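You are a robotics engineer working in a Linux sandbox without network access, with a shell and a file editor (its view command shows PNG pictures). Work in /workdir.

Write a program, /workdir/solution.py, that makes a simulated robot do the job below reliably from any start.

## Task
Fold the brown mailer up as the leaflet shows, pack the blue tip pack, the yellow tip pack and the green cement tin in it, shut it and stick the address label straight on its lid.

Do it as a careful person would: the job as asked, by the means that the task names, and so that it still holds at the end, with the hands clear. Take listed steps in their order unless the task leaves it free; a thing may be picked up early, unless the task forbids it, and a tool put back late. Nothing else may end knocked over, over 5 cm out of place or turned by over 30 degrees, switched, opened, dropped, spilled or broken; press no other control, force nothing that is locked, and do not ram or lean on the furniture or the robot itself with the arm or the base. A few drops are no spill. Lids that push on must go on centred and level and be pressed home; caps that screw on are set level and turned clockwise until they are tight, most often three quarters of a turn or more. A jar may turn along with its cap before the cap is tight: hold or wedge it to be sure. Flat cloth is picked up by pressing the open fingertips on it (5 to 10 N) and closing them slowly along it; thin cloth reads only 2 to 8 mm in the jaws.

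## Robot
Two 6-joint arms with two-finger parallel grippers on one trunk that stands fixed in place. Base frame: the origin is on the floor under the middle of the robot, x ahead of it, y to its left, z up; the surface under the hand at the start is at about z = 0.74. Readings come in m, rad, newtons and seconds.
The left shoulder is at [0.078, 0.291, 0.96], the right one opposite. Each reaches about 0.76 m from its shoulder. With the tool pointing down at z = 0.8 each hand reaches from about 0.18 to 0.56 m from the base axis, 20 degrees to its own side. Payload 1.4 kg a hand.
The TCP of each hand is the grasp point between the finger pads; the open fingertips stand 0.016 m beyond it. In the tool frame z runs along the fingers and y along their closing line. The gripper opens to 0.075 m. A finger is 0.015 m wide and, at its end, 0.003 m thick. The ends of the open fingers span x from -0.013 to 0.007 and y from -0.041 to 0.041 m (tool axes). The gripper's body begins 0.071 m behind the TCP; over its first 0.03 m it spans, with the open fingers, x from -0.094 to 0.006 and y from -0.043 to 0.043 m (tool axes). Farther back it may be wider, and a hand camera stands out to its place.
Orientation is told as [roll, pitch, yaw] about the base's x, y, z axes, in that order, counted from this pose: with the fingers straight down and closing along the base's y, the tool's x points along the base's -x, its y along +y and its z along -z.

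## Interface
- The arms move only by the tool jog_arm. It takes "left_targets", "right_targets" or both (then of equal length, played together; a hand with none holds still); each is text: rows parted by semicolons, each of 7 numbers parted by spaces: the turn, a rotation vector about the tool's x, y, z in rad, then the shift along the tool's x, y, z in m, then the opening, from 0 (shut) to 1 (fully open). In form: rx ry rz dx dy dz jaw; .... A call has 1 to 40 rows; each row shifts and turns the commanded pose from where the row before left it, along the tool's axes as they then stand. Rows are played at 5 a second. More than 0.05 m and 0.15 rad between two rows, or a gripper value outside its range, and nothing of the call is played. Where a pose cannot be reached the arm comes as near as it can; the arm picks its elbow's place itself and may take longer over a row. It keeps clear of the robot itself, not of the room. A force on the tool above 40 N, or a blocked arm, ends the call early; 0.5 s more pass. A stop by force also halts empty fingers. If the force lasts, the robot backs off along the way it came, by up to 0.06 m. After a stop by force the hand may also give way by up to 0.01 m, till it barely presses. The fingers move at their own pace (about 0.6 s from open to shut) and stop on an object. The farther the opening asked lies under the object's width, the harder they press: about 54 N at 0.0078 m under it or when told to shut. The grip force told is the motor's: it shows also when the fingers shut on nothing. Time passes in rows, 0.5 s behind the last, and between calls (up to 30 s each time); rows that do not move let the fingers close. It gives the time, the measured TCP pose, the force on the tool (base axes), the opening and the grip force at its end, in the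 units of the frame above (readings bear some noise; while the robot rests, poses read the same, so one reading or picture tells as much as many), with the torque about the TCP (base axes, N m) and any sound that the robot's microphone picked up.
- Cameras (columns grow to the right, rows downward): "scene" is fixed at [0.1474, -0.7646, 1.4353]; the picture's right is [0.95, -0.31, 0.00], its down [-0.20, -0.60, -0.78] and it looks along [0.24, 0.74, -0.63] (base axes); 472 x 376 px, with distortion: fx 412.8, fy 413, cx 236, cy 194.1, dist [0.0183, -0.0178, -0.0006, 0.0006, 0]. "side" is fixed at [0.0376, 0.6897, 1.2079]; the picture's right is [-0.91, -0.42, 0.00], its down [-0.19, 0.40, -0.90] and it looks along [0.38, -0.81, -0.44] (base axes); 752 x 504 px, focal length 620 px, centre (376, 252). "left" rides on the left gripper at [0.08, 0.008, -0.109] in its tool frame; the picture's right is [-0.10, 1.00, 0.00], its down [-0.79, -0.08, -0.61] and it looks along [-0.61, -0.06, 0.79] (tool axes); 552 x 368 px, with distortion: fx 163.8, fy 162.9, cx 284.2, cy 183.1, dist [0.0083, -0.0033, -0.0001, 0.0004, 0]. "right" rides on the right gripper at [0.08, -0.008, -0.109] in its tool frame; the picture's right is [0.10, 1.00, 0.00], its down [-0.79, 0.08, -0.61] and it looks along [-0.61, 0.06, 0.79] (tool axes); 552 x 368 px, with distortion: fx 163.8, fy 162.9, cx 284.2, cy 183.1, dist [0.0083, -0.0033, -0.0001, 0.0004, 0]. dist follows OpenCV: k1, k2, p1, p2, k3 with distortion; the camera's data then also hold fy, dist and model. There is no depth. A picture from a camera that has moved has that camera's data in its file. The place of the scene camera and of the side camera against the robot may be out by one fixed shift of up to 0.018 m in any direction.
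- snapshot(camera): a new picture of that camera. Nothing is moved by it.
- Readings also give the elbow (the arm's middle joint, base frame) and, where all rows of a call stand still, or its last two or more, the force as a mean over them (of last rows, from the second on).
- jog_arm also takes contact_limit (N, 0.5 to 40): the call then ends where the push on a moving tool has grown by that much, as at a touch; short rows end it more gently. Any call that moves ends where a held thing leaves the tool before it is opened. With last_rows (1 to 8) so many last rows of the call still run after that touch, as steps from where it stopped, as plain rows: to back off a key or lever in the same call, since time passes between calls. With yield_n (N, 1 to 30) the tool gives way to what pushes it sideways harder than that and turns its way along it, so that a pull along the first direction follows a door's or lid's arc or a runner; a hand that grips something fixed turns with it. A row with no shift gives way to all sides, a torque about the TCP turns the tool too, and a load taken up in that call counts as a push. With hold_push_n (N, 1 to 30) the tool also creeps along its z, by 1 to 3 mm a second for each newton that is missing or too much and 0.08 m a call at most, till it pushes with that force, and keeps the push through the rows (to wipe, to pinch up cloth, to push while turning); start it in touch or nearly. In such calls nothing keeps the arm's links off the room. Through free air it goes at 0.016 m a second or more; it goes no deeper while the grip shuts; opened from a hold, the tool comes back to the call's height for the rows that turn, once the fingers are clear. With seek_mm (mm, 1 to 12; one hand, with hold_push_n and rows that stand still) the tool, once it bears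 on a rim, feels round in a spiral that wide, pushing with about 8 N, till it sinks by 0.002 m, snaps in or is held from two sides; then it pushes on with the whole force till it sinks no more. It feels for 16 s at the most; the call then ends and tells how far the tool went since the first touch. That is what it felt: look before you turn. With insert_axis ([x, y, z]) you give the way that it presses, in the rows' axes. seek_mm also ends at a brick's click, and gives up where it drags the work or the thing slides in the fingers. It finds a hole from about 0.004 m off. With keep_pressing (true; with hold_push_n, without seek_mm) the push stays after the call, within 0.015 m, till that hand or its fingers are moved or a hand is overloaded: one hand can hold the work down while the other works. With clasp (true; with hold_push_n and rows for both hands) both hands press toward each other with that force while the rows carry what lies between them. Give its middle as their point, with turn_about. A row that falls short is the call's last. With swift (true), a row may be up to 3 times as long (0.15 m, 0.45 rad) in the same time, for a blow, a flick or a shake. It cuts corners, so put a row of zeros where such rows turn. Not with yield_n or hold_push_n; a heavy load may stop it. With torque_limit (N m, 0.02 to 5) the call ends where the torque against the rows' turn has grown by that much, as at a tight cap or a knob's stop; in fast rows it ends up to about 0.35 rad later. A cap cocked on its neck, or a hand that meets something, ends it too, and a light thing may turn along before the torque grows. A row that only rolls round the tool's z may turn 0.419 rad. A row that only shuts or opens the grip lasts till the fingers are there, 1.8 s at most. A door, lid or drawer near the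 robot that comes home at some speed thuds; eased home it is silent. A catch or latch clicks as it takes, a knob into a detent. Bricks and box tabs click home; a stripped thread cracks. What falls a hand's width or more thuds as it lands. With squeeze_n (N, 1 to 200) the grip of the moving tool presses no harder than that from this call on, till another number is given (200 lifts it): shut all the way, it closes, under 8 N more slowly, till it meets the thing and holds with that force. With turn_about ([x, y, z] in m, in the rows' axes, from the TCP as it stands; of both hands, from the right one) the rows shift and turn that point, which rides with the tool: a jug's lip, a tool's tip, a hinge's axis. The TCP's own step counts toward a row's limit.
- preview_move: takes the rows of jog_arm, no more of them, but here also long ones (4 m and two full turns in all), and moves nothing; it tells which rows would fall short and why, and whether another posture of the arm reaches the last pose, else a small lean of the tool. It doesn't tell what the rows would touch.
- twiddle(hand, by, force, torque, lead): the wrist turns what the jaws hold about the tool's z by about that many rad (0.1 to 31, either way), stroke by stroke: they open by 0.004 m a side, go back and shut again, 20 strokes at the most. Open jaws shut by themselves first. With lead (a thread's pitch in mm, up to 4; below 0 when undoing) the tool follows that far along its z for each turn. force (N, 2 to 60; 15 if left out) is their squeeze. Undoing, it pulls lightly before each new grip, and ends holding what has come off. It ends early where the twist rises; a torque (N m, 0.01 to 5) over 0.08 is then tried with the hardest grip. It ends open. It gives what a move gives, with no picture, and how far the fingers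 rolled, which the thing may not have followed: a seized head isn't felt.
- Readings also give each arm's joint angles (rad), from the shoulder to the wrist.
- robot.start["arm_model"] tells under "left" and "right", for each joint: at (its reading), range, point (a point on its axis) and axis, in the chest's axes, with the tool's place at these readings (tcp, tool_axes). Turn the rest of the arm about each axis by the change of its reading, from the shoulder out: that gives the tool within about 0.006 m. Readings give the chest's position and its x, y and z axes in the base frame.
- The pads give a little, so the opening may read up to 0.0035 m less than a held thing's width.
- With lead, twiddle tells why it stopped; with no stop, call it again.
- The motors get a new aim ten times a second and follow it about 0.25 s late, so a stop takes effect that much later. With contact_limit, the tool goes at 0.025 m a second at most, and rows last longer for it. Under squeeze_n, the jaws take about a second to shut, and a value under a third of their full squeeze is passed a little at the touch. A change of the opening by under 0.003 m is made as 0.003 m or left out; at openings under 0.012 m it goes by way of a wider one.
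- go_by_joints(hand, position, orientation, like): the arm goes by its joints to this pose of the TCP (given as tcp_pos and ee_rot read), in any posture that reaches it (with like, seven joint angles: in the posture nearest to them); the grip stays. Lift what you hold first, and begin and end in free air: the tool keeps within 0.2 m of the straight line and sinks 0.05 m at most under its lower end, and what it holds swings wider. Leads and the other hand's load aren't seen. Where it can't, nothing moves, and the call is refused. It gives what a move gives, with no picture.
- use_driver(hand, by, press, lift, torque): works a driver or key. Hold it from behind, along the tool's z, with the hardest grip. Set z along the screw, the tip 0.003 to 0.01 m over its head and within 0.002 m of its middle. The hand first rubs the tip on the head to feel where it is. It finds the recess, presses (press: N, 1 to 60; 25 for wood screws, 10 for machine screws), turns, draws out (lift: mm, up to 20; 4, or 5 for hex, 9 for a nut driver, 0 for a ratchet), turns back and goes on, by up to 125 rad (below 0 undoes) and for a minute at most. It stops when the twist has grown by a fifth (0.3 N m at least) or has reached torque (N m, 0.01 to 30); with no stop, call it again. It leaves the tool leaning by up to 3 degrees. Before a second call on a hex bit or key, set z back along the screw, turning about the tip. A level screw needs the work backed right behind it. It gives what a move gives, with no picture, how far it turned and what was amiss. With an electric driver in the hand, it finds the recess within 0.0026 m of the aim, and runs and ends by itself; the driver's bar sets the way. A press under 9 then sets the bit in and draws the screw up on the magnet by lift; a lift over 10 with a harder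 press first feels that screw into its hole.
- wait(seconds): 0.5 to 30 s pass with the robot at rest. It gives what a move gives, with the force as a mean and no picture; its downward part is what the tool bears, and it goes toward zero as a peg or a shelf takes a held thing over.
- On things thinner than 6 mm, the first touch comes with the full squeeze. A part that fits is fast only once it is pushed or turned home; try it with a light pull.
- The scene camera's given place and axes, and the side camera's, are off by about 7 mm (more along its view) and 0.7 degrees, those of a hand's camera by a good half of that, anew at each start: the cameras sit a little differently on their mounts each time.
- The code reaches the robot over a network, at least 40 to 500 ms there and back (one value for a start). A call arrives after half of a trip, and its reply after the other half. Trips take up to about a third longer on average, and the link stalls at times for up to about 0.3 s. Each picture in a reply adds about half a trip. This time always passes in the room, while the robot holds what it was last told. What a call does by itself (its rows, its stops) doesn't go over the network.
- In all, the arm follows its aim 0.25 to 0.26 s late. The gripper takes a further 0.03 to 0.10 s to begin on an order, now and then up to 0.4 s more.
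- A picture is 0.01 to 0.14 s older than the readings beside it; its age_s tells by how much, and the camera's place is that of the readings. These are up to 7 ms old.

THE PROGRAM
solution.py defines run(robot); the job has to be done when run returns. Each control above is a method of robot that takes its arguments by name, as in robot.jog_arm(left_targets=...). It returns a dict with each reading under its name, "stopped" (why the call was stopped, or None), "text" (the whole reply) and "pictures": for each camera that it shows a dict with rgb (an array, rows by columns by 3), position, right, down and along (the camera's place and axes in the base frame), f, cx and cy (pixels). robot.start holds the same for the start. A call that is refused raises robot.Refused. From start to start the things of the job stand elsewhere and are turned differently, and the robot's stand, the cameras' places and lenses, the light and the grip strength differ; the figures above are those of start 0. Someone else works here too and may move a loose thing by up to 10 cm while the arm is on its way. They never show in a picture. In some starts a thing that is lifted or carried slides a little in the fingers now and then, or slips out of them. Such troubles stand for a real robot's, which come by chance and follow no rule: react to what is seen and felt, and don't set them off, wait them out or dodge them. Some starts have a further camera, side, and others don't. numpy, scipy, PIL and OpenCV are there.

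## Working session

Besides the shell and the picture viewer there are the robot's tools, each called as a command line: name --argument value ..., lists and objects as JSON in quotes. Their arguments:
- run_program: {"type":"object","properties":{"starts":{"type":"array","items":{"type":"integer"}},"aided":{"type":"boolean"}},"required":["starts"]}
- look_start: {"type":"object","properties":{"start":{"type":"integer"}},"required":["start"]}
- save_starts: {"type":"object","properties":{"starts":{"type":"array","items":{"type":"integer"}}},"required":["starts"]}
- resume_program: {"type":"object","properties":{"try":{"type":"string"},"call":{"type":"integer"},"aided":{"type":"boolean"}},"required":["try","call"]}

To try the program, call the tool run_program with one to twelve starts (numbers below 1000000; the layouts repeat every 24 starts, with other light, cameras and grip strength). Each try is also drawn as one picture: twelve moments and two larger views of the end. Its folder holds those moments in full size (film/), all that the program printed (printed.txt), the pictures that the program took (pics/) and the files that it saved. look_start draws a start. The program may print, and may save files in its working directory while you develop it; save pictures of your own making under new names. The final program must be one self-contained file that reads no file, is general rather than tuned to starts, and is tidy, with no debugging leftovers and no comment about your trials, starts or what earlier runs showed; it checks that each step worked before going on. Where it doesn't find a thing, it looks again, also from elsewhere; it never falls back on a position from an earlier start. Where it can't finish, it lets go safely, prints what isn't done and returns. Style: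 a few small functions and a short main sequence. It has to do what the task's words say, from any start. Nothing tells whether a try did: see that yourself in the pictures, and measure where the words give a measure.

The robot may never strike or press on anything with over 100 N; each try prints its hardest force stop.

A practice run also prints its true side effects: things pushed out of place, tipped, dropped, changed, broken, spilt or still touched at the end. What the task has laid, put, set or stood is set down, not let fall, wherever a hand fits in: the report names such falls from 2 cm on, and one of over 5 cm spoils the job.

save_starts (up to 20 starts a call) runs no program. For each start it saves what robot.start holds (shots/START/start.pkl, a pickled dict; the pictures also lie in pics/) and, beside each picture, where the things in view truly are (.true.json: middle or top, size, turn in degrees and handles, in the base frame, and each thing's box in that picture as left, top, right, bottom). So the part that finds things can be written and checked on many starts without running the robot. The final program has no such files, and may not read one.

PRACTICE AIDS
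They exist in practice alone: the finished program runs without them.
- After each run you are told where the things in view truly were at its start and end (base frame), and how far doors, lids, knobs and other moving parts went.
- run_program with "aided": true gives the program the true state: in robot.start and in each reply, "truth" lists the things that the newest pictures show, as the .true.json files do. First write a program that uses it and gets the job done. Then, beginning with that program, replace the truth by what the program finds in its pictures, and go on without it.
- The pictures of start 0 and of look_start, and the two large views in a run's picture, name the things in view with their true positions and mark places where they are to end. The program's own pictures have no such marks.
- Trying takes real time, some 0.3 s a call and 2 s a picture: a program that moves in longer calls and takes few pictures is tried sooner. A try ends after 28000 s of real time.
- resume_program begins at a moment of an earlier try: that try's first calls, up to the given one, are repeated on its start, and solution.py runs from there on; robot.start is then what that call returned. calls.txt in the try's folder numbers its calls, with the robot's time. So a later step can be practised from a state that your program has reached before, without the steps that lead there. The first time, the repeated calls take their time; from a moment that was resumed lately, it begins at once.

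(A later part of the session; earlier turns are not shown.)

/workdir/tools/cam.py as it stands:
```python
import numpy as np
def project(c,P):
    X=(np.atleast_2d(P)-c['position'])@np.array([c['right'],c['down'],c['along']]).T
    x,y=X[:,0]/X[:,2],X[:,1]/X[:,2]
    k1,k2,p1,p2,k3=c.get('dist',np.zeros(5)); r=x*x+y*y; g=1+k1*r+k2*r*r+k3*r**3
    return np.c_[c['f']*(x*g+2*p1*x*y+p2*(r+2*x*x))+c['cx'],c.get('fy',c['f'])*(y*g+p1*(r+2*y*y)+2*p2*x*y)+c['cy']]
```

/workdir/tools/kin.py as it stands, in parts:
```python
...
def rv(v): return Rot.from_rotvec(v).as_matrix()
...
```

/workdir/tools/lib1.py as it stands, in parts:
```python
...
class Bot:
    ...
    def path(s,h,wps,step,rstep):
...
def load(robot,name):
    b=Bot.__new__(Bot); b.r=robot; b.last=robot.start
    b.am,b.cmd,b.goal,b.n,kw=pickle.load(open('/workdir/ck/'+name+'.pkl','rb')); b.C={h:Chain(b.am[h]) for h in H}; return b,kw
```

run_program --starts '[11,10,20]' --aided true

```text
start 11: the program ran to its end; ended at 149 s after 68 calls; force stops 0; side effects: none; picture: runs/016_start11/film.png
truly, at the start (base frame, m): brown mailer middle [0.421, -0.001, 0.741], turned -98.0 degrees; blue tip pack middle [0.369, 0.274, 0.749], turned -116.0 degrees; brown mailer inside top [0.425, -0.001, 0.743], turned -98.0 degrees; yellow tip pack middle [0.551, 0.285, 0.749], turned 166.0 degrees; green cement tin middle [0.632, 0.184, 0.748], turned 66.0 degrees; address label middle [0.54, -0.367, 0.815], turned -99.0 degrees; brown mailer right front ear middle [0.313, -0.107, 0.741], turned to -0.0 degrees (shut 90.0, open 0.0); brown mailer right outer wall middle [0.402, -0.135, 0.741], turned to -0.0 degrees (shut 90.0, open 0.0); brown mailer right wall top middle [0.396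, -0.174, 0.741], turned to 0.0 degrees (shut 90.0, open 0.0); brown mailer right inner wall middle [0.391, -0.213, 0.741], turned to 0.0 degrees (shut 90.0, open 0.0); brown mailer front wall middle [0.329, 0.012, 0.741], turned to -0.0 degrees (shut 90.0, open 0.0); brown mailer right back ear middle [0.495, -0.133, 0.741], turned to 0.0 degrees (shut 90.0, open 0.0); brown mailer back wall middle [0.513, -0.014, 0.741], turned to -0.0 degrees (shut 90.0, open 0.0); brown mailer left front ear middle [0.347, 0.131, 0.741], turned to -0.0 degrees (shut 90.0, open 0.0); brown mailer right lid wing middle [0.587, -0.139, 0.741], turned to 0.0 degrees (shut 90.0, open 0.0); brown mailer left outer wall middle [0.439, 0.133, 0.741], turned to -0.0 degrees (shut 90.0, open 0.0)
truly, at the end (base frame, m): brown mailer middle [0.421, -0.001, 0.741], turned -98.0 degrees; blue tip pack middle [0.369, 0.274, 0.749], turned -116.0 degrees; brown mailer inside top [0.425, -0.001, 0.743], turned -98.0 degrees; yellow tip pack middle [0.551, 0.285, 0.749], turned 166.0 degrees; green cement tin middle [0.632, 0.184, 0.748], turned 66.0 degrees; address label middle [0.54, -0.367, 0.815], turned -99.0 degrees; brown mailer left outer wall middle [0.439, 0.133, 0.741], turned to -0.0 degrees (shut 90.0, open 0.0); brown mailer left front ear middle [0.347, 0.131, 0.741], turned to -0.0 degrees (shut 90.0, open 0.0); brown mailer left back ear middle [0.528, 0.105, 0.741], turned to 0.0 degrees (shut 90.0, open 0.0); brown mailer left wall top middle [0.445, 0.172, 0.741], turned to 0.0 degrees (shut 90.0, open 0.0); brown mailer front wall middle [0.329, 0.012, 0.741], turned to -0.0 degrees (shut 90.0, open 0.0); brown mailer back wall middle [0.513, -0.014, 0.741], turned to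 -0.0 degrees (shut 90.0, open 0.0); brown mailer left inner wall middle [0.45, 0.211, 0.741], turned to 0.0 degrees (shut 90.0, open 0.0); brown mailer left lid wing middle [0.619, 0.087, 0.741], turned to 0.0 degrees (shut 90.0, open 0.0); brown mailer lid middle [0.603, -0.026, 0.741], turned to -0.0 degrees (shut 90.0, open 0.0); brown mailer right outer wall middle [0.402, -0.135, 0.741], turned to -0.0 degrees (shut 90.0, open 0.0)
truly, parts that move: brown mailer right front ear turns from 90 (shut) to 0 (open) degrees: -0 at the start, -0 to -0 on the way, -0 at the end; brown mailer right outer wall turns from 90 (shut) to 0 (open) degrees: -0 at the start, -0 to -0 on the way, -0 at the end; brown mailer right wall top turns from 90 (shut) to 0 (open) degrees: 0 at the start, 0 to 0 on the way, 0 at the end; brown mailer right inner wall turns from 90 (shut) to 0 (open) degrees: 0 at the start, 0 to 0 on the way, 0 at the end; brown mailer front wall turns from 90 (shut) to 0 (open) degrees: -0 at the start, -0 to -0 on the way, -0 at the end; brown mailer right back ear turns from 90 (shut) to 0 (open) degrees: 0 at the start, 0 to 0 on the way, 0 at the end; brown mailer back wall turns from 90 (shut) to 0 (open) degrees: -0 at the start, -0 to -0 on the way, -0 at the end; brown mailer left front ear turns from 90 (shut) to 0 (open) degrees: -0 at the start, -0 to -0 on the way, -0 at the end
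0.98  ] 0.0238 [0.8046 0.8436 0.5536 1.5359 1.6642 1.7397]
IK left [ 0.3781 -0.0644  0.98  ] 0.0073 [0.8003 0.7932 0.6464 1.5359 1.6706 1.6374]
IK left [ 0.3144 -0.1124  0.9046] 0.0223 [ 1.012   1.1549  0.2579  1.5359  1.4906 -0.2671]
IK left [ 0.3144 -0.1124  0.9046] 0.0223 [ 1.012   1.1549  0.2579  1.5359  1.4906 -0.2671]
IK left [0.5396 0.0032 0.9211] 0.003 [ 0.5294  1.1514  0.2405  1.3043  1.466  -0.115 ]
IK left [0.5396 0.0032 0.9211] 0.003 [ 0.5294  1.1514  0.2405  1.3043  1.466  -0.115 ]
IK left [ 0.3561 -0.1253  1.    ] 0.0129 [0.9194 0.8527 0.5051 1.3755 1.4769 0.1233]
IK right [ 0.2703 -0.5001  1.02  ] 0.0133 [-0.7524  0.2666  1.2967  1.5359  1.5708 -0.0543]
IK right [ 0.2703 -0.5001  1.04  ] 0.0453 [-0.7524  0.2966  1.1653  1.5359  1.5708 -0.0543]
IK right [ 0.2782 -0.4722  1.0354] 0.0248 [-0.6817  0.2147  1.2935  1.5359  1.5471 -0.0128]
IK right [ 0.2861 -0.4443  1.0308] 0.0076 [-0.6045  0.1459  1.3952  1.5359  1.5258  0.0357]
IK right [ 0.4528 -0.0034  0.9135] 0.0118 [ 0.6936  1.093   0.3468  1.5359  1.5278 -0.7802]
IK right [0.4515 0.0011 0.9169] 0.0236 [ 0.6928  1.1298  0.2568  1.5359  1.5192 -0.6856]
IK right [0.4503 0.0056 0.9203] 0.0369 [ 0.6917  1.0592  0.3862  1.5359  1.511  -0.5907]
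IK right [0.449  0.0101 0.9237] 0.0367 [ 0.6904  1.0131  0.4691  1.49    1.5035 -0.4956]
IK right [0.4477 0.0147 0.9271] 0.043 [ 0.6889  1.0075  0.4691  1.4721  1.4968 -0.4003]
IK right [0.4465 0.0192 0.9306] 0.0405 [ 0.6876  1.0029  0.4691  1.4509  1.491  -0.3049]
IK right [0.4452 0.0237 0.934 ] 0.0383 [ 0.6863  0.9979  0.4691  1.4365  1.4861 -0.2093]
IK right [0.4439 0.0282 0.9374] 0.0362 [ 0.6852  0.9927  0.4691  1.4264  1.4823 -0.1133]
IK right [0.4427 0.0327 0.9408] 0.0343 [ 0.6844  0.9874  0.4691  1.4193  1.4796 -0.0171]
IK right [0.4414 0.0372 0.9442] 0.0326 [0.684  0.982  0.4691 1.4143 1.478  0.0796]
IK right [0.4401 0.0417 0.9476] 0.031 [0.684  0.9765 0.4691 1.4111 1.4775 0.1766]
IK right [0.4389 0.0462 0.951 ] 0.0295 [0.6846 0.9708 0.4691 1.4095 1.4783 0.2741]
IK right [0.4376 0.0507 0.9545] 0.0283 [0.6857 0.9649 0.4691 1.4093 1.4804 0.372 ]
IK right [0.4363 0.0552 0.9579] 0.0272 [0.6876 0.959  0.4691 1.4108 1.4837 0.4705]
IK right [0.4351 0.0598 0.9613] 0.0263 [0.6902 0.9528 0.4691 1.4141 1.4883 0.5695]
IK right [0.4338 0.0643 0.9647] 0.0256 [0.6936 0.9465 0.4691 1.4195 1.4942 0.6692]
IK right [0.4325 0.0688 0.9681] 0.02 [0.6979 0.9296 0.4911 1.4134 1.5013 0.7701]
IK right [0.4313 0.0733 0.9715] 0.0204 [0.7032 0.9474 0.4416 1.4385 1.5098 0.8709]

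start 10: the program ran to its end; ended at 167 s after 68 calls; force stops 1, the hardest at 54 N; side effects: none; picture: runs/016_start10/film.png
truly, at the start (base frame, m): brown mailer middle [0.342, -0.008, 0.741], turned -79.0 degrees; blue tip pack middle [0.401, 0.282, 0.749], turned 167.0 degrees; brown mailer inside top [0.346, -0.007, 0.743], turned -79.0 degrees; yellow tip pack middle [0.511, 0.315, 0.749], turned 66.0 degrees; green cement tin middle [0.618, 0.267, 0.748], turned -80.0 degrees; address label middle [0.554, -0.278, 0.815], turned -105.0 degrees; brown mailer right front ear middle [0.274, -0.143, 0.741], turned to -0.0 degrees (shut 90.0, open 0.0); brown mailer right outer wall middle [0.367, -0.141, 0.741], turned to -0.0 degrees (shut 90.0, open 0.0); brown mailer front wall middle [0.251, -0.025, 0.741], turned to -0.0 degrees (shut 90.0, open 0.0); brown mailer right wall top middle [0.374, -0.18, 0.741], turned to 0.0 degrees (shut 90.0, open 0.0); brown mailer right back ear middle [0.454, -0.109, 0.741], turned to 0.0 degrees (shut 90.0, open 0.0); brown mailer right inner wall middle [0.382, -0.218, 0.741], turned to 0.0 degrees (shut 90.0, open 0.0); brown mailer back wall middle [0.434, 0.009, 0.741], turned to -0.0 degrees (shut 90.0, open 0.0); brown mailer left inner wall middle [0.303, 0.203, 0.741], turned to 0.0 degrees (shut 90.0, open 0.0); brown mailer left wall top middle [0.31, 0.164, 0.741], turned to 0.0 degrees (shut 90.0, open 0.0); brown mailer left outer wall middle [0.318, 0.125, 0.741], turned to -0.0 degrees (shut 90.0, open 0.0)
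truly, at the end (base frame, m): brown mailer middle [0.341, -0.009, 0.742], turned -79.0 degrees; blue tip pack middle [0.401, 0.282, 0.749], turned 167.0 degrees; brown mailer inside top [0.345, -0.008, 0.743], turned -79.0 degrees; yellow tip pack middle [0.511, 0.315, 0.749], turned 66.0 degrees; green cement tin middle [0.618, 0.267, 0.748], turned -80.0 degrees; address label middle [0.554, -0.278, 0.815], turned -105.0 degrees; brown mailer left back ear middle [0.409, 0.126, 0.742], turned to 0.0 degrees (shut 90.0, open 0.0); brown mailer left lid wing middle [0.501, 0.137, 0.742], turned to 0.0 degrees (shut 90.0, open 0.0); brown mailer left outer wall middle [0.316, 0.124, 0.742], turned to 0.0 degrees (shut 90.0, open 0.0); brown mailer left wall top middle [0.309, 0.163, 0.742], turned to -0.0 degrees (shut 90.0, open 0.0); brown mailer left inner wall middle [0.302, 0.202, 0.742], turned to -0.0 degrees (shut 90.0, open 0.0); brown mailer back wall middle [0.433, 0.008, 0.742], turned to -0.0 degrees (shut 90.0, open 0.0); brown mailer lid middle [0.522, 0.025, 0.741], turned to -0.0 degrees (shut 90.0, open 0.0); brown mailer left front ear middle [0.229, 0.093, 0.742], turned to 0.0 degrees (shut 90.0, open 0.0); brown mailer tuck flap middle [0.609, 0.041, 0.741], turned to 0.0 degrees (shut 90.0, open 0.0); brown mailer front wall middle [0.25, -0.026, 0.742], turned to 0.0 degrees (shut 90.0, open 0.0)
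truly, parts that move: brown mailer right front ear turns from 90 (shut) to 0 (open) degrees: -0 at the start, -0 to -0 on the way, 0 at the end; brown mailer right outer wall turns from 90 (shut) to 0 (open) degrees: -0 at the start, -0 to -0 on the way, 0 at the end; brown mailer front wall turns from 90 (shut) to 0 (open) degrees: -0 at the start, -0 to -0 on the way, 0 at the end; brown mailer right wall top turns from 90 (shut) to 0 (open) degrees: 0 at the start, 0 to 0 on the way, -0 at the end; brown mailer right back ear turns from 90 (shut) to 0 (open) degrees: 0 at the start, 0 to 0 on the way, 0 at the end; brown mailer right inner wall turns from 90 (shut) to 0 (open) degrees: 0 at the start, 0 to 0 on the way, -0 at the end; brown mailer back wall turns from 90 (shut) to 0 (open) degrees: -0 at the start, -0 to -0 on the way, -0 at the end; brown mailer left inner wall turns from 90 (shut) to 0 (open) degrees: 0 at the start, 0 to 0 on the way, -0 at the end
[0.3773 0.0488 0.9121] 0.3972 [0.7703 2.0595 0.0349 1.5359 1.4834 0.3093]
IK right [0.3673 0.0521 0.924 ] 0.4075 [0.78   2.0595 0.0349 1.5359 1.4785 0.4057]
IK right [0.3574 0.0555 0.9359] 0.4182 [0.7911 2.0595 0.0349 1.5359 1.476  0.5032]
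IK right [0.3474 0.0589 0.9478] 0.4295 [0.8036 2.0595 0.0349 1.5359 1.4759 0.6023]
IK right [0.3375 0.0622 0.9596] 0.4412 [0.8179 2.0595 0.0349 1.5359 1.4784 0.703 ]
IK right [0.3275 0.0656 0.9715] 0.4534 [0.8341 2.0595 0.0349 1.5359 1.4839 0.8058]
IK right [0.3275 0.0656 0.9515] 0.4354 [0.8362 2.0595 0.0349 1.5359 1.4902 0.81  ]
IK right [0.3275 0.0656 0.9315] 0.4173 [0.8364 2.0595 0.0349 1.5359 1.491  0.8114]
IK right [0.3275 0.0656 0.9315] 0.4173 [0.8364 2.0595 0.0349 1.5359 1.4911 0.8114]
IK right [0.3275 0.0656 0.9315] 0.4173 [0.8364 2.0595 0.0349 1.5359 1.4911 0.8114]
NOTE stops so far: 1, the hardest at 54 N // stopped in row 13 (right hand): the force on the tool passed its limit at 54 N (the readings are from after the stop); the commanded pose is now the measured on
IK right [0.4064 0.0144 0.899 ] 0.0022 [ 0.739   1.0564  0.4812  1.5359  1.4838 -0.3923]
IK right [0.413  0.0102 0.893 ] 0.0119 [ 0.7359  1.0982  0.4246  1.5359  1.4958 -0.4903]
IK right [0.4196 0.0059 0.8869] 0.0197 [ 0.7329  1.1348  0.3775  1.5359  1.5094 -0.588 ]
IK right [0.4261 0.0016 0.8809] 0.0234 [ 0.73    1.1602  0.3533  1.5359  1.5244 -0.6853]
IK right [ 0.4327 -0.0026  0.8748] 0.0221 [ 0.727   1.1718  0.3577  1.5359  1.5407 -0.7824]
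IK right [ 0.4393 -0.0069  0.8688] 0.0158 [ 0.7238  1.1703  0.3897  1.5359  1.558  -0.8793]
IK right [ 0.4459 -0.0111  0.8628] 0.0062 [ 0.7204  1.1595  0.4401  1.5359  1.5762 -0.9764]
NOTE stops so far: 1, the hardest at 54 N
IK right [ 0.4459 -0.0111  0.8628] 0.0062 [ 0.7204  1.1595  0.4401  1.5359  1.5762 -0.9764]
IK right [ 0.4395 -0.0056  0.8655] 0.0143 [ 0.7284  1.1797  0.386   1.5359  1.5662 -0.8732]
IK right [ 0.4331 -0.0001  0.8682] 0.0205 [ 0.736   1.1942  0.3427  1.5359  1.5572 -0.7704]
IK right [0.4268 0.0055 0.8709] 0.0229 [ 0.7433  1.1982  0.3211  1.5359  1.5491 -0.6677]
IK right [0.4204 0.011  0.8736] 0.0217 [ 0.7505  1.1921  0.3206  1.5359  1.5421 -0.5649]
IK right [0.414  0.0166 0.8764] 0.017 [ 0.7576  1.1755  0.3421  1.5359  1.5362 -0.4621]
IK right [0.4077 0.0221 0.8791] 0.0084 [ 0.7648  1.1477  0.3861  1.5359  1.5316 -0.3593]
NOTE stops so far: 1, the hardest at 54 N
NOTE stops so far: 1, the hardest at 54 N
NOTE stops so far: 1, the hardest at 54 N
NOTE stops so far: 1, the hardest at 54 N

start 20: the program ran to its end; ended at 179 s after 68 calls; force stops 0; side effects: none; picture: runs/016_start20/film.png
truly, at the start (base frame, m): brown mailer middle [0.356, -0.052, 0.741], turned -72.0 degrees; blue tip pack middle [0.292, 0.292, 0.749], turned -166.0 degrees; brown mailer inside top [0.36, -0.051, 0.743], turned -72.0 degrees; yellow tip pack middle [0.448, 0.286, 0.749], turned 148.0 degrees; green cement tin middle [0.575, 0.233, 0.748], turned -49.0 degrees; address label middle [0.54, -0.306, 0.815], turned -99.0 degrees; brown mailer left inner wall middle [0.291, 0.152, 0.741], turned to 0.0 degrees (shut 90.0, open 0.0); brown mailer left wall top middle [0.303, 0.115, 0.741], turned to 0.0 degrees (shut 90.0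, open 0.0); brown mailer front wall middle [0.268, -0.08, 0.741], turned to -0.0 degrees (shut 90.0, open 0.0); brown mailer right front ear middle [0.305, -0.194, 0.741], turned to -0.0 degrees (shut 90.0, open 0.0); brown mailer left outer wall middle [0.315, 0.077, 0.741], turned to -0.0 degrees (shut 90.0, open 0.0); brown mailer right outer wall middle [0.397, -0.18, 0.741], turned to -0.0 degrees (shut 90.0, open 0.0); brown mailer left back ear middle [0.407, 0.091, 0.741], turned to 0.0 degrees (shut 90.0, open 0.0); brown mailer right wall top middle [0.409, -0.218, 0.741], turned to 0.0 degrees (shut 90.0, open 0.0); brown mailer back wall middle [0.445, -0.023, 0.741], turned to -0.0 degrees (shut 90.0, open 0.0); brown mailer left front ear middle [0.232, 0.035, 0.741], turned to -0.0 degrees (shut 90.0, open 0.0)
truly, at the end (base frame, m): brown mailer middle [0.356, -0.052, 0.741], turned -72.0 degrees; blue tip pack middle [0.292, 0.292, 0.749], turned -166.0 degrees; brown mailer inside top [0.36, -0.051, 0.743], turned -72.0 degrees; yellow tip pack middle [0.448, 0.286, 0.749], turned 148.0 degrees; green cement tin middle [0.575, 0.233, 0.748], turned -49.0 degrees; address label middle [0.54, -0.306, 0.815], turned -99.0 degrees; brown mailer back wall middle [0.445, -0.023, 0.741], turned to -0.0 degrees (shut 90.0, open 0.0); brown mailer left back ear middle [0.407, 0.091, 0.741], turned to 0.0 degrees (shut 90.0, open 0.0); brown mailer left outer wall middle [0.315, 0.077, 0.741], turned to -0.0 degrees (shut 90.0, open 0.0); brown mailer left wall top middle [0.303, 0.115, 0.741], turned to 0.0 degrees (shut 90.0, open 0.0); brown mailer front wall middle [0.268, -0.08, 0.741], turned to -0.0 degrees (shut 90.0, open 0.0); brown mailer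 left front ear middle [0.232, 0.035, 0.741], turned to -0.0 degrees (shut 90.0, open 0.0); brown mailer left lid wing middle [0.496, 0.113, 0.741], turned to 0.0 degrees (shut 90.0, open 0.0); brown mailer lid middle [0.532, 0.004, 0.741], turned to -0.0 degrees (shut 90.0, open 0.0); brown mailer left inner wall middle [0.291, 0.152, 0.741], turned to 0.0 degrees (shut 90.0, open 0.0); brown mailer right back ear middle [0.48, -0.138, 0.741], turned to 0.0 degrees (shut 90.0, open 0.0)
truly, parts that move: brown mailer left inner wall turns from 90 (shut) to 0 (open) degrees: 0 at the start, 0 to 0 on the way, 0 at the end; brown mailer left wall top turns from 90 (shut) to 0 (open) degrees: 0 at the start, 0 to 0 on the way, 0 at the end; brown mailer front wall turns from 90 (shut) to 0 (open) degrees: -0 at the start, -0 to -0 on the way, -0 at the end; brown mailer right front ear turns from 90 (shut) to 0 (open) degrees: -0 at the start, -0 to -0 on the way, -0 at the end; brown mailer left outer wall turns from 90 (shut) to 0 (open) degrees: -0 at the start, -0 to -0 on the way, -0 at the end; brown mailer right outer wall turns from 90 (shut) to 0 (open) degrees: -0 at the start, -0 to -0 on the way, -0 at the end; brown mailer left back ear turns from 90 (shut) to 0 (open) degrees: 0 at the start, 0 to 0 on the way, 0 at the end; brown mailer right wall top turns from 90 (shut) to 0 (open) degrees: 0 at the start, 0 to 0 on the way, 0 at the end
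25 1.5359 1.5759 0.2271]
IK left [0.3225 0.2302 1.04  ] 0.0352 [0.2271 0.2061 1.2841 1.5359 1.5759 0.2271]
IK left [0.3209 0.2164 1.0371] 0.0297 [0.283  0.2079 1.2947 1.5359 1.5748 0.1879]
IK left [0.3192 0.2026 1.0343] 0.0246 [0.3381 0.2127 1.3014 1.5359 1.5738 0.1479]
IK left [0.3176 0.1888 1.0314] 0.0198 [0.3922 0.22   1.3044 1.5359 1.5729 0.1068]
IK left [0.316  0.175  1.0286] 0.0154 [0.4451 0.23   1.3038 1.5359 1.572  0.0646]
IK left [0.3144 0.1612 1.0257] 0.0112 [0.4965 0.2424 1.2998 1.5359 1.5711 0.0209]
IK left [0.3128 0.1475 1.0229] 0.0074 [ 0.5464  0.257   1.2926  1.5359  1.5701 -0.0244]
IK left [0.3111 0.1337 1.02  ] 0.0039 [ 0.5945  0.2738  1.2823  1.5359  1.5692 -0.0714]
IK left [ 0.2885 -0.0593  0.98  ] 0.0044 [ 1.0741  0.6931  0.8139  1.5359  1.5405 -0.9239]
IK left [ 0.2885 -0.0593  0.98  ] 0.0044 [ 1.0741  0.6931  0.8139  1.5359  1.5405 -0.9239]
IK left [ 0.2948 -0.0584  0.98  ] 0.0049 [ 1.0469  0.709   0.7836  1.5359  1.5205 -0.8534]
IK left [ 0.3011 -0.0575  0.98  ] 0.0047 [ 1.02    0.7232  0.7568  1.5359  1.5012 -0.7823]
IK left [ 0.3074 -0.0567  0.98  ] 0.0035 [ 0.9933  0.7353  0.7343  1.5359  1.4826 -0.7106]
IK left [ 0.4185 -0.0094  0.9721] 0.0485 [ 0.7888  0.8781  0.5099  1.5359  1.5291 -1.6166]
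IK left [ 0.4188 -0.0094  1.    ] 0.1037 [ 0.7889  0.8277  0.4687  1.5359  1.5304 -1.6208]
IK left [0.4141 0.0065 1.    ] 0.0988 [ 0.7724  0.9205  0.2661  1.5359  1.532  -1.5376]
IK left [0.4095 0.0225 1.    ] 0.0678 [ 0.754   0.7953  0.5286  1.5359  1.5333 -1.4574]
IK left [0.4048 0.0384 1.    ] 0.0394 [ 0.7341  0.6983  0.7166  1.5359  1.5353 -1.3801]
IK left [0.4002 0.0543 1.    ] 0.0227 [ 0.7123  0.6281  0.8401  1.5359  1.5373 -1.3048]
IK left [0.3955 0.0702 1.    ] 0.0108 [ 0.6886  0.5692  0.9372  1.5359  1.5393 -1.2315]
IK right [ 0.2705 -0.5005  1.02  ] 0.0135 [-0.7529  0.2686  1.2942  1.5359  1.5707 -0.0548]
IK right [ 0.2705 -0.5005  1.04  ] 0.0455 [-0.7529  0.2988  1.1623  1.5359  1.5707 -0.0548]
IK right [ 0.2739 -0.471   1.0367] 0.0316 [-0.6698  0.2171  1.2859  1.5359  1.5621 -0.0641]
IK right [ 0.2774 -0.4415  1.0333] 0.0214 [-0.5781  0.1499  1.3824  1.5359  1.5538 -0.0646]
IK right [ 0.2809 -0.4121  1.03  ] 0.0133 [-0.4777  0.0955  1.4584  1.5359  1.5459 -0.0567]
IK right [ 0.2844 -0.3826  1.0267] 0.0063 [-0.3697  0.0538  1.5171  1.5359  1.5386 -0.041 ]
IK right [0.3332 0.03   0.98  ] 0.0154 [ 0.8581  0.7822  0.6534  1.5359  1.4954 -0.1055]
IK right [0.3332 0.03   0.98  ] 0.0154 [ 0.8581  0.7822  0.6534  1.5359  1.4954 -0.1055]
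```

```bash
cd /workdir; cat > tools/rect.py <<'E'
import sys; sys.path.insert(0,'/workdir/tools')
from cam import *; from kin import *
import pickle,cv2
def rectify(c,ctr,yaw,z=0.743,s=2500,ur=(-0.27,0.27),vr=(-0.15,0.33)):
    R=rv([0,0,np.radians(yaw)]); u,v=np.meshgrid(np.arange(ur[0],ur[1],1/s),np.arange(vr[1],vr[0],-1/s))
    P=np.c_[u.ravel(),v.ravel(),0*u.ravel()]@R.T+[ctr[0],ctr[1],z]
    px=project(c,P).reshape(*u.shape,2).astype(np.float32)
    return cv2.remap(c['rgb'][...,::-1].copy(),px[...,0],px[...,1],cv2.INTER_CUBIC)
E
python3 - <<'E'
import sys; sys.path.insert(0,'/workdir/tools')
from rect import *
ims=[]
for s in (11,20,10):
  m,am,D=pickle.load(open(f'runs/016_start{s}/views.pkl','rb'))
  for i in (0,1,2,16,17,18): ims.append(rectify(D[i][2],m['centre'],m['yaw'],s=550))
cv2.imwrite('v/a.png',np.vstack([np.hstack(ims[i:i+6]) for i in (0,6,12)]))
E
```

```text
(no output)
```

View /workdir/v/a.png

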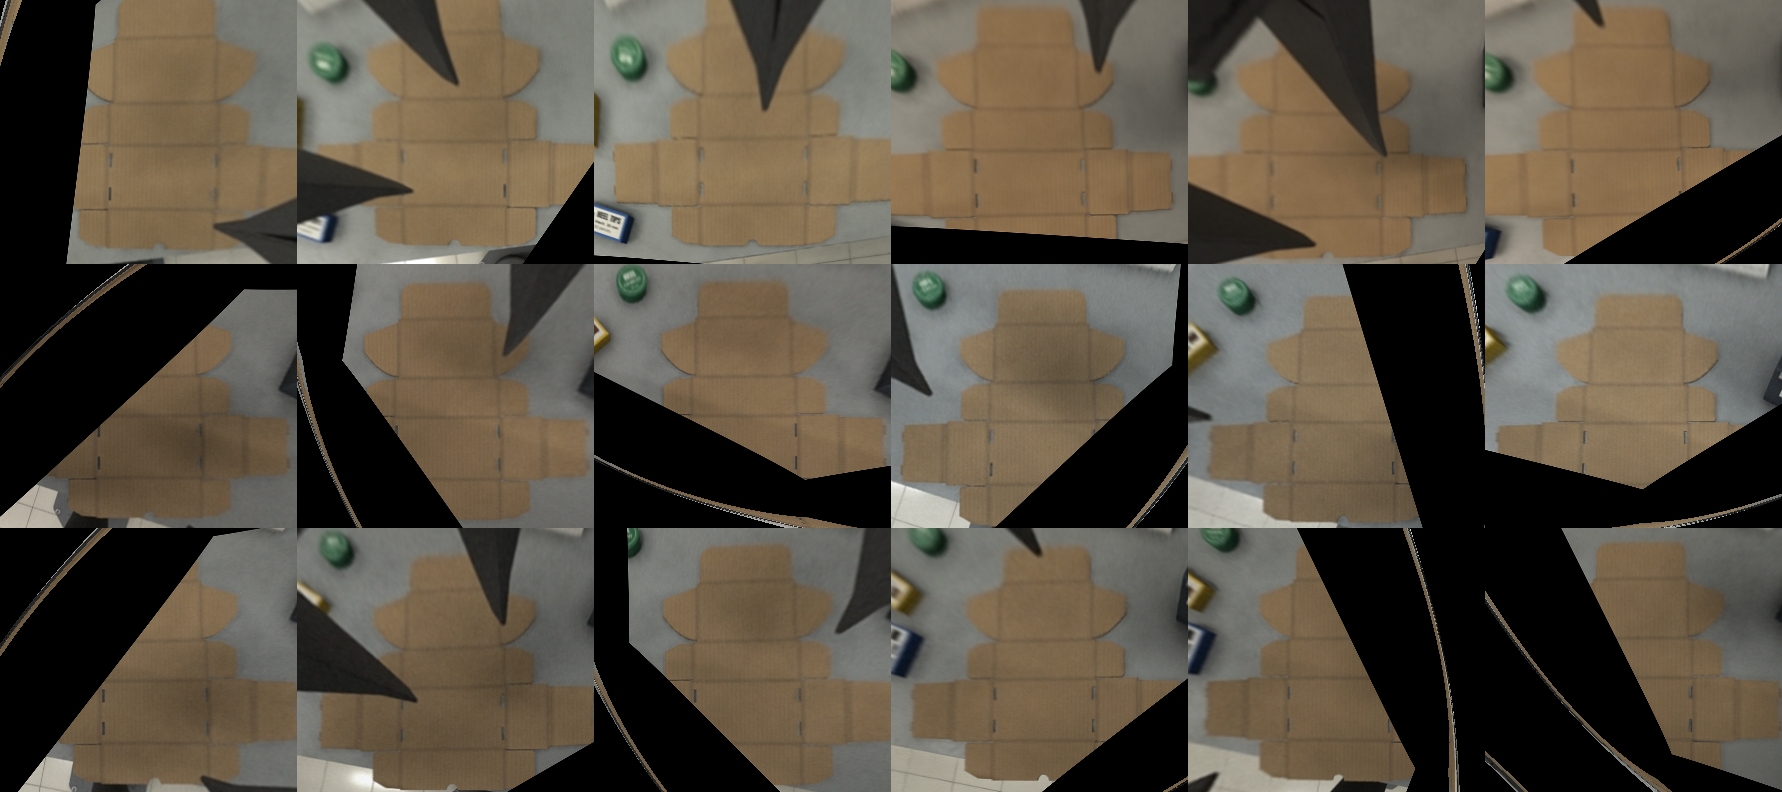

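```bash
cd /workdir; python3 - <<'E'
import sys,json,glob; sys.path.insert(0,'/workdir/tools')
from rect import *
ims=[];S=2000
for s in range(24):
    d=pickle.load(open(f'shots/{s}/start.pkl','rb'))
    m=[t for t in json.load(open(f'shots/{s}/pics/000_scene.true.json'))['things'] if t['name']=='brown mailer'][0]
    c=d['pictures']['scene']; ims.append(rectify(c,m['centre'],m['yaw'],s=S).astype(np.float32))
def br(i):
    b=(i[...,2]-i[...,0])/(i.sum(2)+30); return np.clip(b/np.percentile(b,85),0,1).astype(np.float32)
B=[br(i) for i in ims]; ref=np.median(B,0).astype(np.float32); Ws=[np.eye(3,dtype=np.float32) for _ in B]
for sig in (8,2):
    out=[];outb=[]
    for k,(i,b) in enumerate(zip(ims,B)):
        try: cc,Ws[k]=cv2.findTransformECC(cv2.GaussianBlur(ref,(0,0),sig),cv2.GaussianBlur(b,(0,0),sig),Ws[k],cv2.MOTION_HOMOGRAPHY,(3,25,1e-4),None,1)
        except: cc=0
        if cc>0.96:
            w=lambda a:cv2.warpPerspective(a,Ws[k],a.shape[1::-1],flags=cv2.WARP_INVERSE_MAP|cv2.INTER_CUBIC)
            o=w(i); out.append(o/np.median(o[560:760,400:700].reshape(-1,3),0)*[100,140,180]); outb.append(w(b))
    ref=np.median(outb,0).astype(np.float32); print(len(out))
im=np.clip(np.median(out,0),0,255).astype(np.uint8); cv2.imwrite('v/flat.png',im)
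im=cv2.resize(im[:,500:],None,fx=1.6,fy=1.6,interpolation=cv2.INTER_CUBIC)
for u in np.arange(0,0.27,0.05):
    x=int(((u+0.27)*S-500)*1.6); cv2.line(im,(x,0),(x,2000),(255,0,0)); cv2.putText(im,'%.2f'%u,(x,15),0,0.5,(255,0,0))
for v in np.arange(-0.15,0.33,0.05):
    y=int((0.33-v)*S*1.6); cv2.line(im,(0,y),(2000,y),(255,0,0)); cv2.putText(im,'%.2f'%v,(0,y),0,0.5,(255,0,0))
cv2.imwrite('v/a.png',im)
E
```

```text
12
11
```

View /workdir/v/a.png

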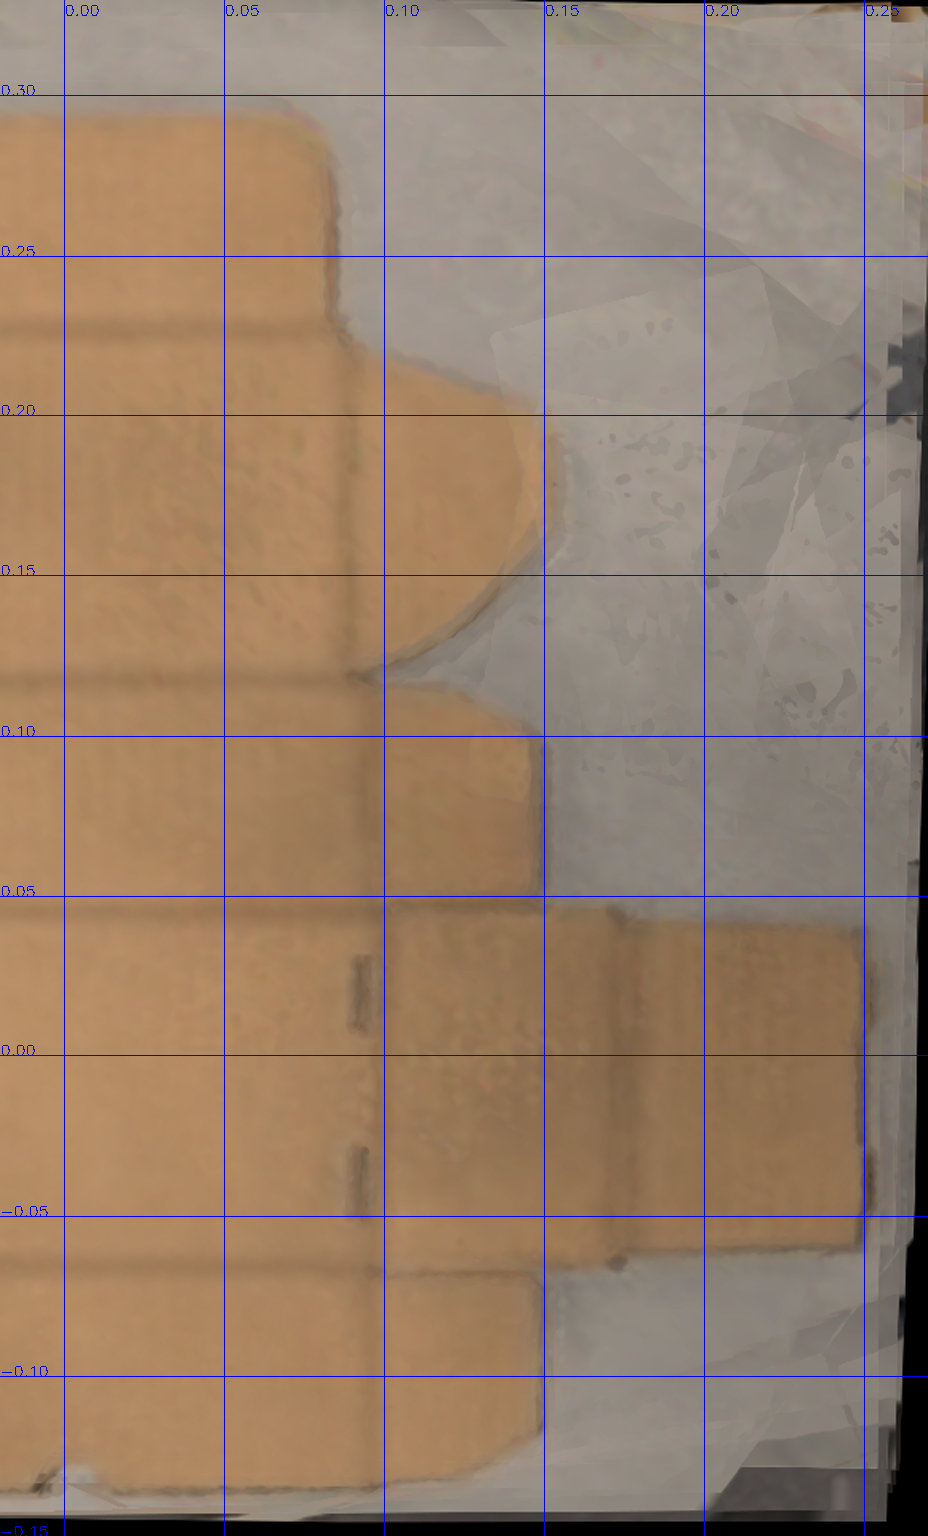

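```bash
cd /workdir; python3 - <<'E'
import sys; sys.path.insert(0,'/workdir/tools')
from rect import *
m,am,D=pickle.load(open(f'runs/016_start11/views.pkl','rb'))
z=[(d[2]['position'][2],i) for i,d in enumerate(D)]; z.sort()
ims=[cv2.resize(D[i][2]['rgb'][:260,:,::-1],None,fx=1.6,fy=1.6,interpolation=cv2.INTER_CUBIC) for _,i in z[:4]]
cv2.imwrite('v/a.png',np.vstack([np.hstack(ims[:2]),np.hstack(ims[2:])]))
E
```

```text
(no output)
```

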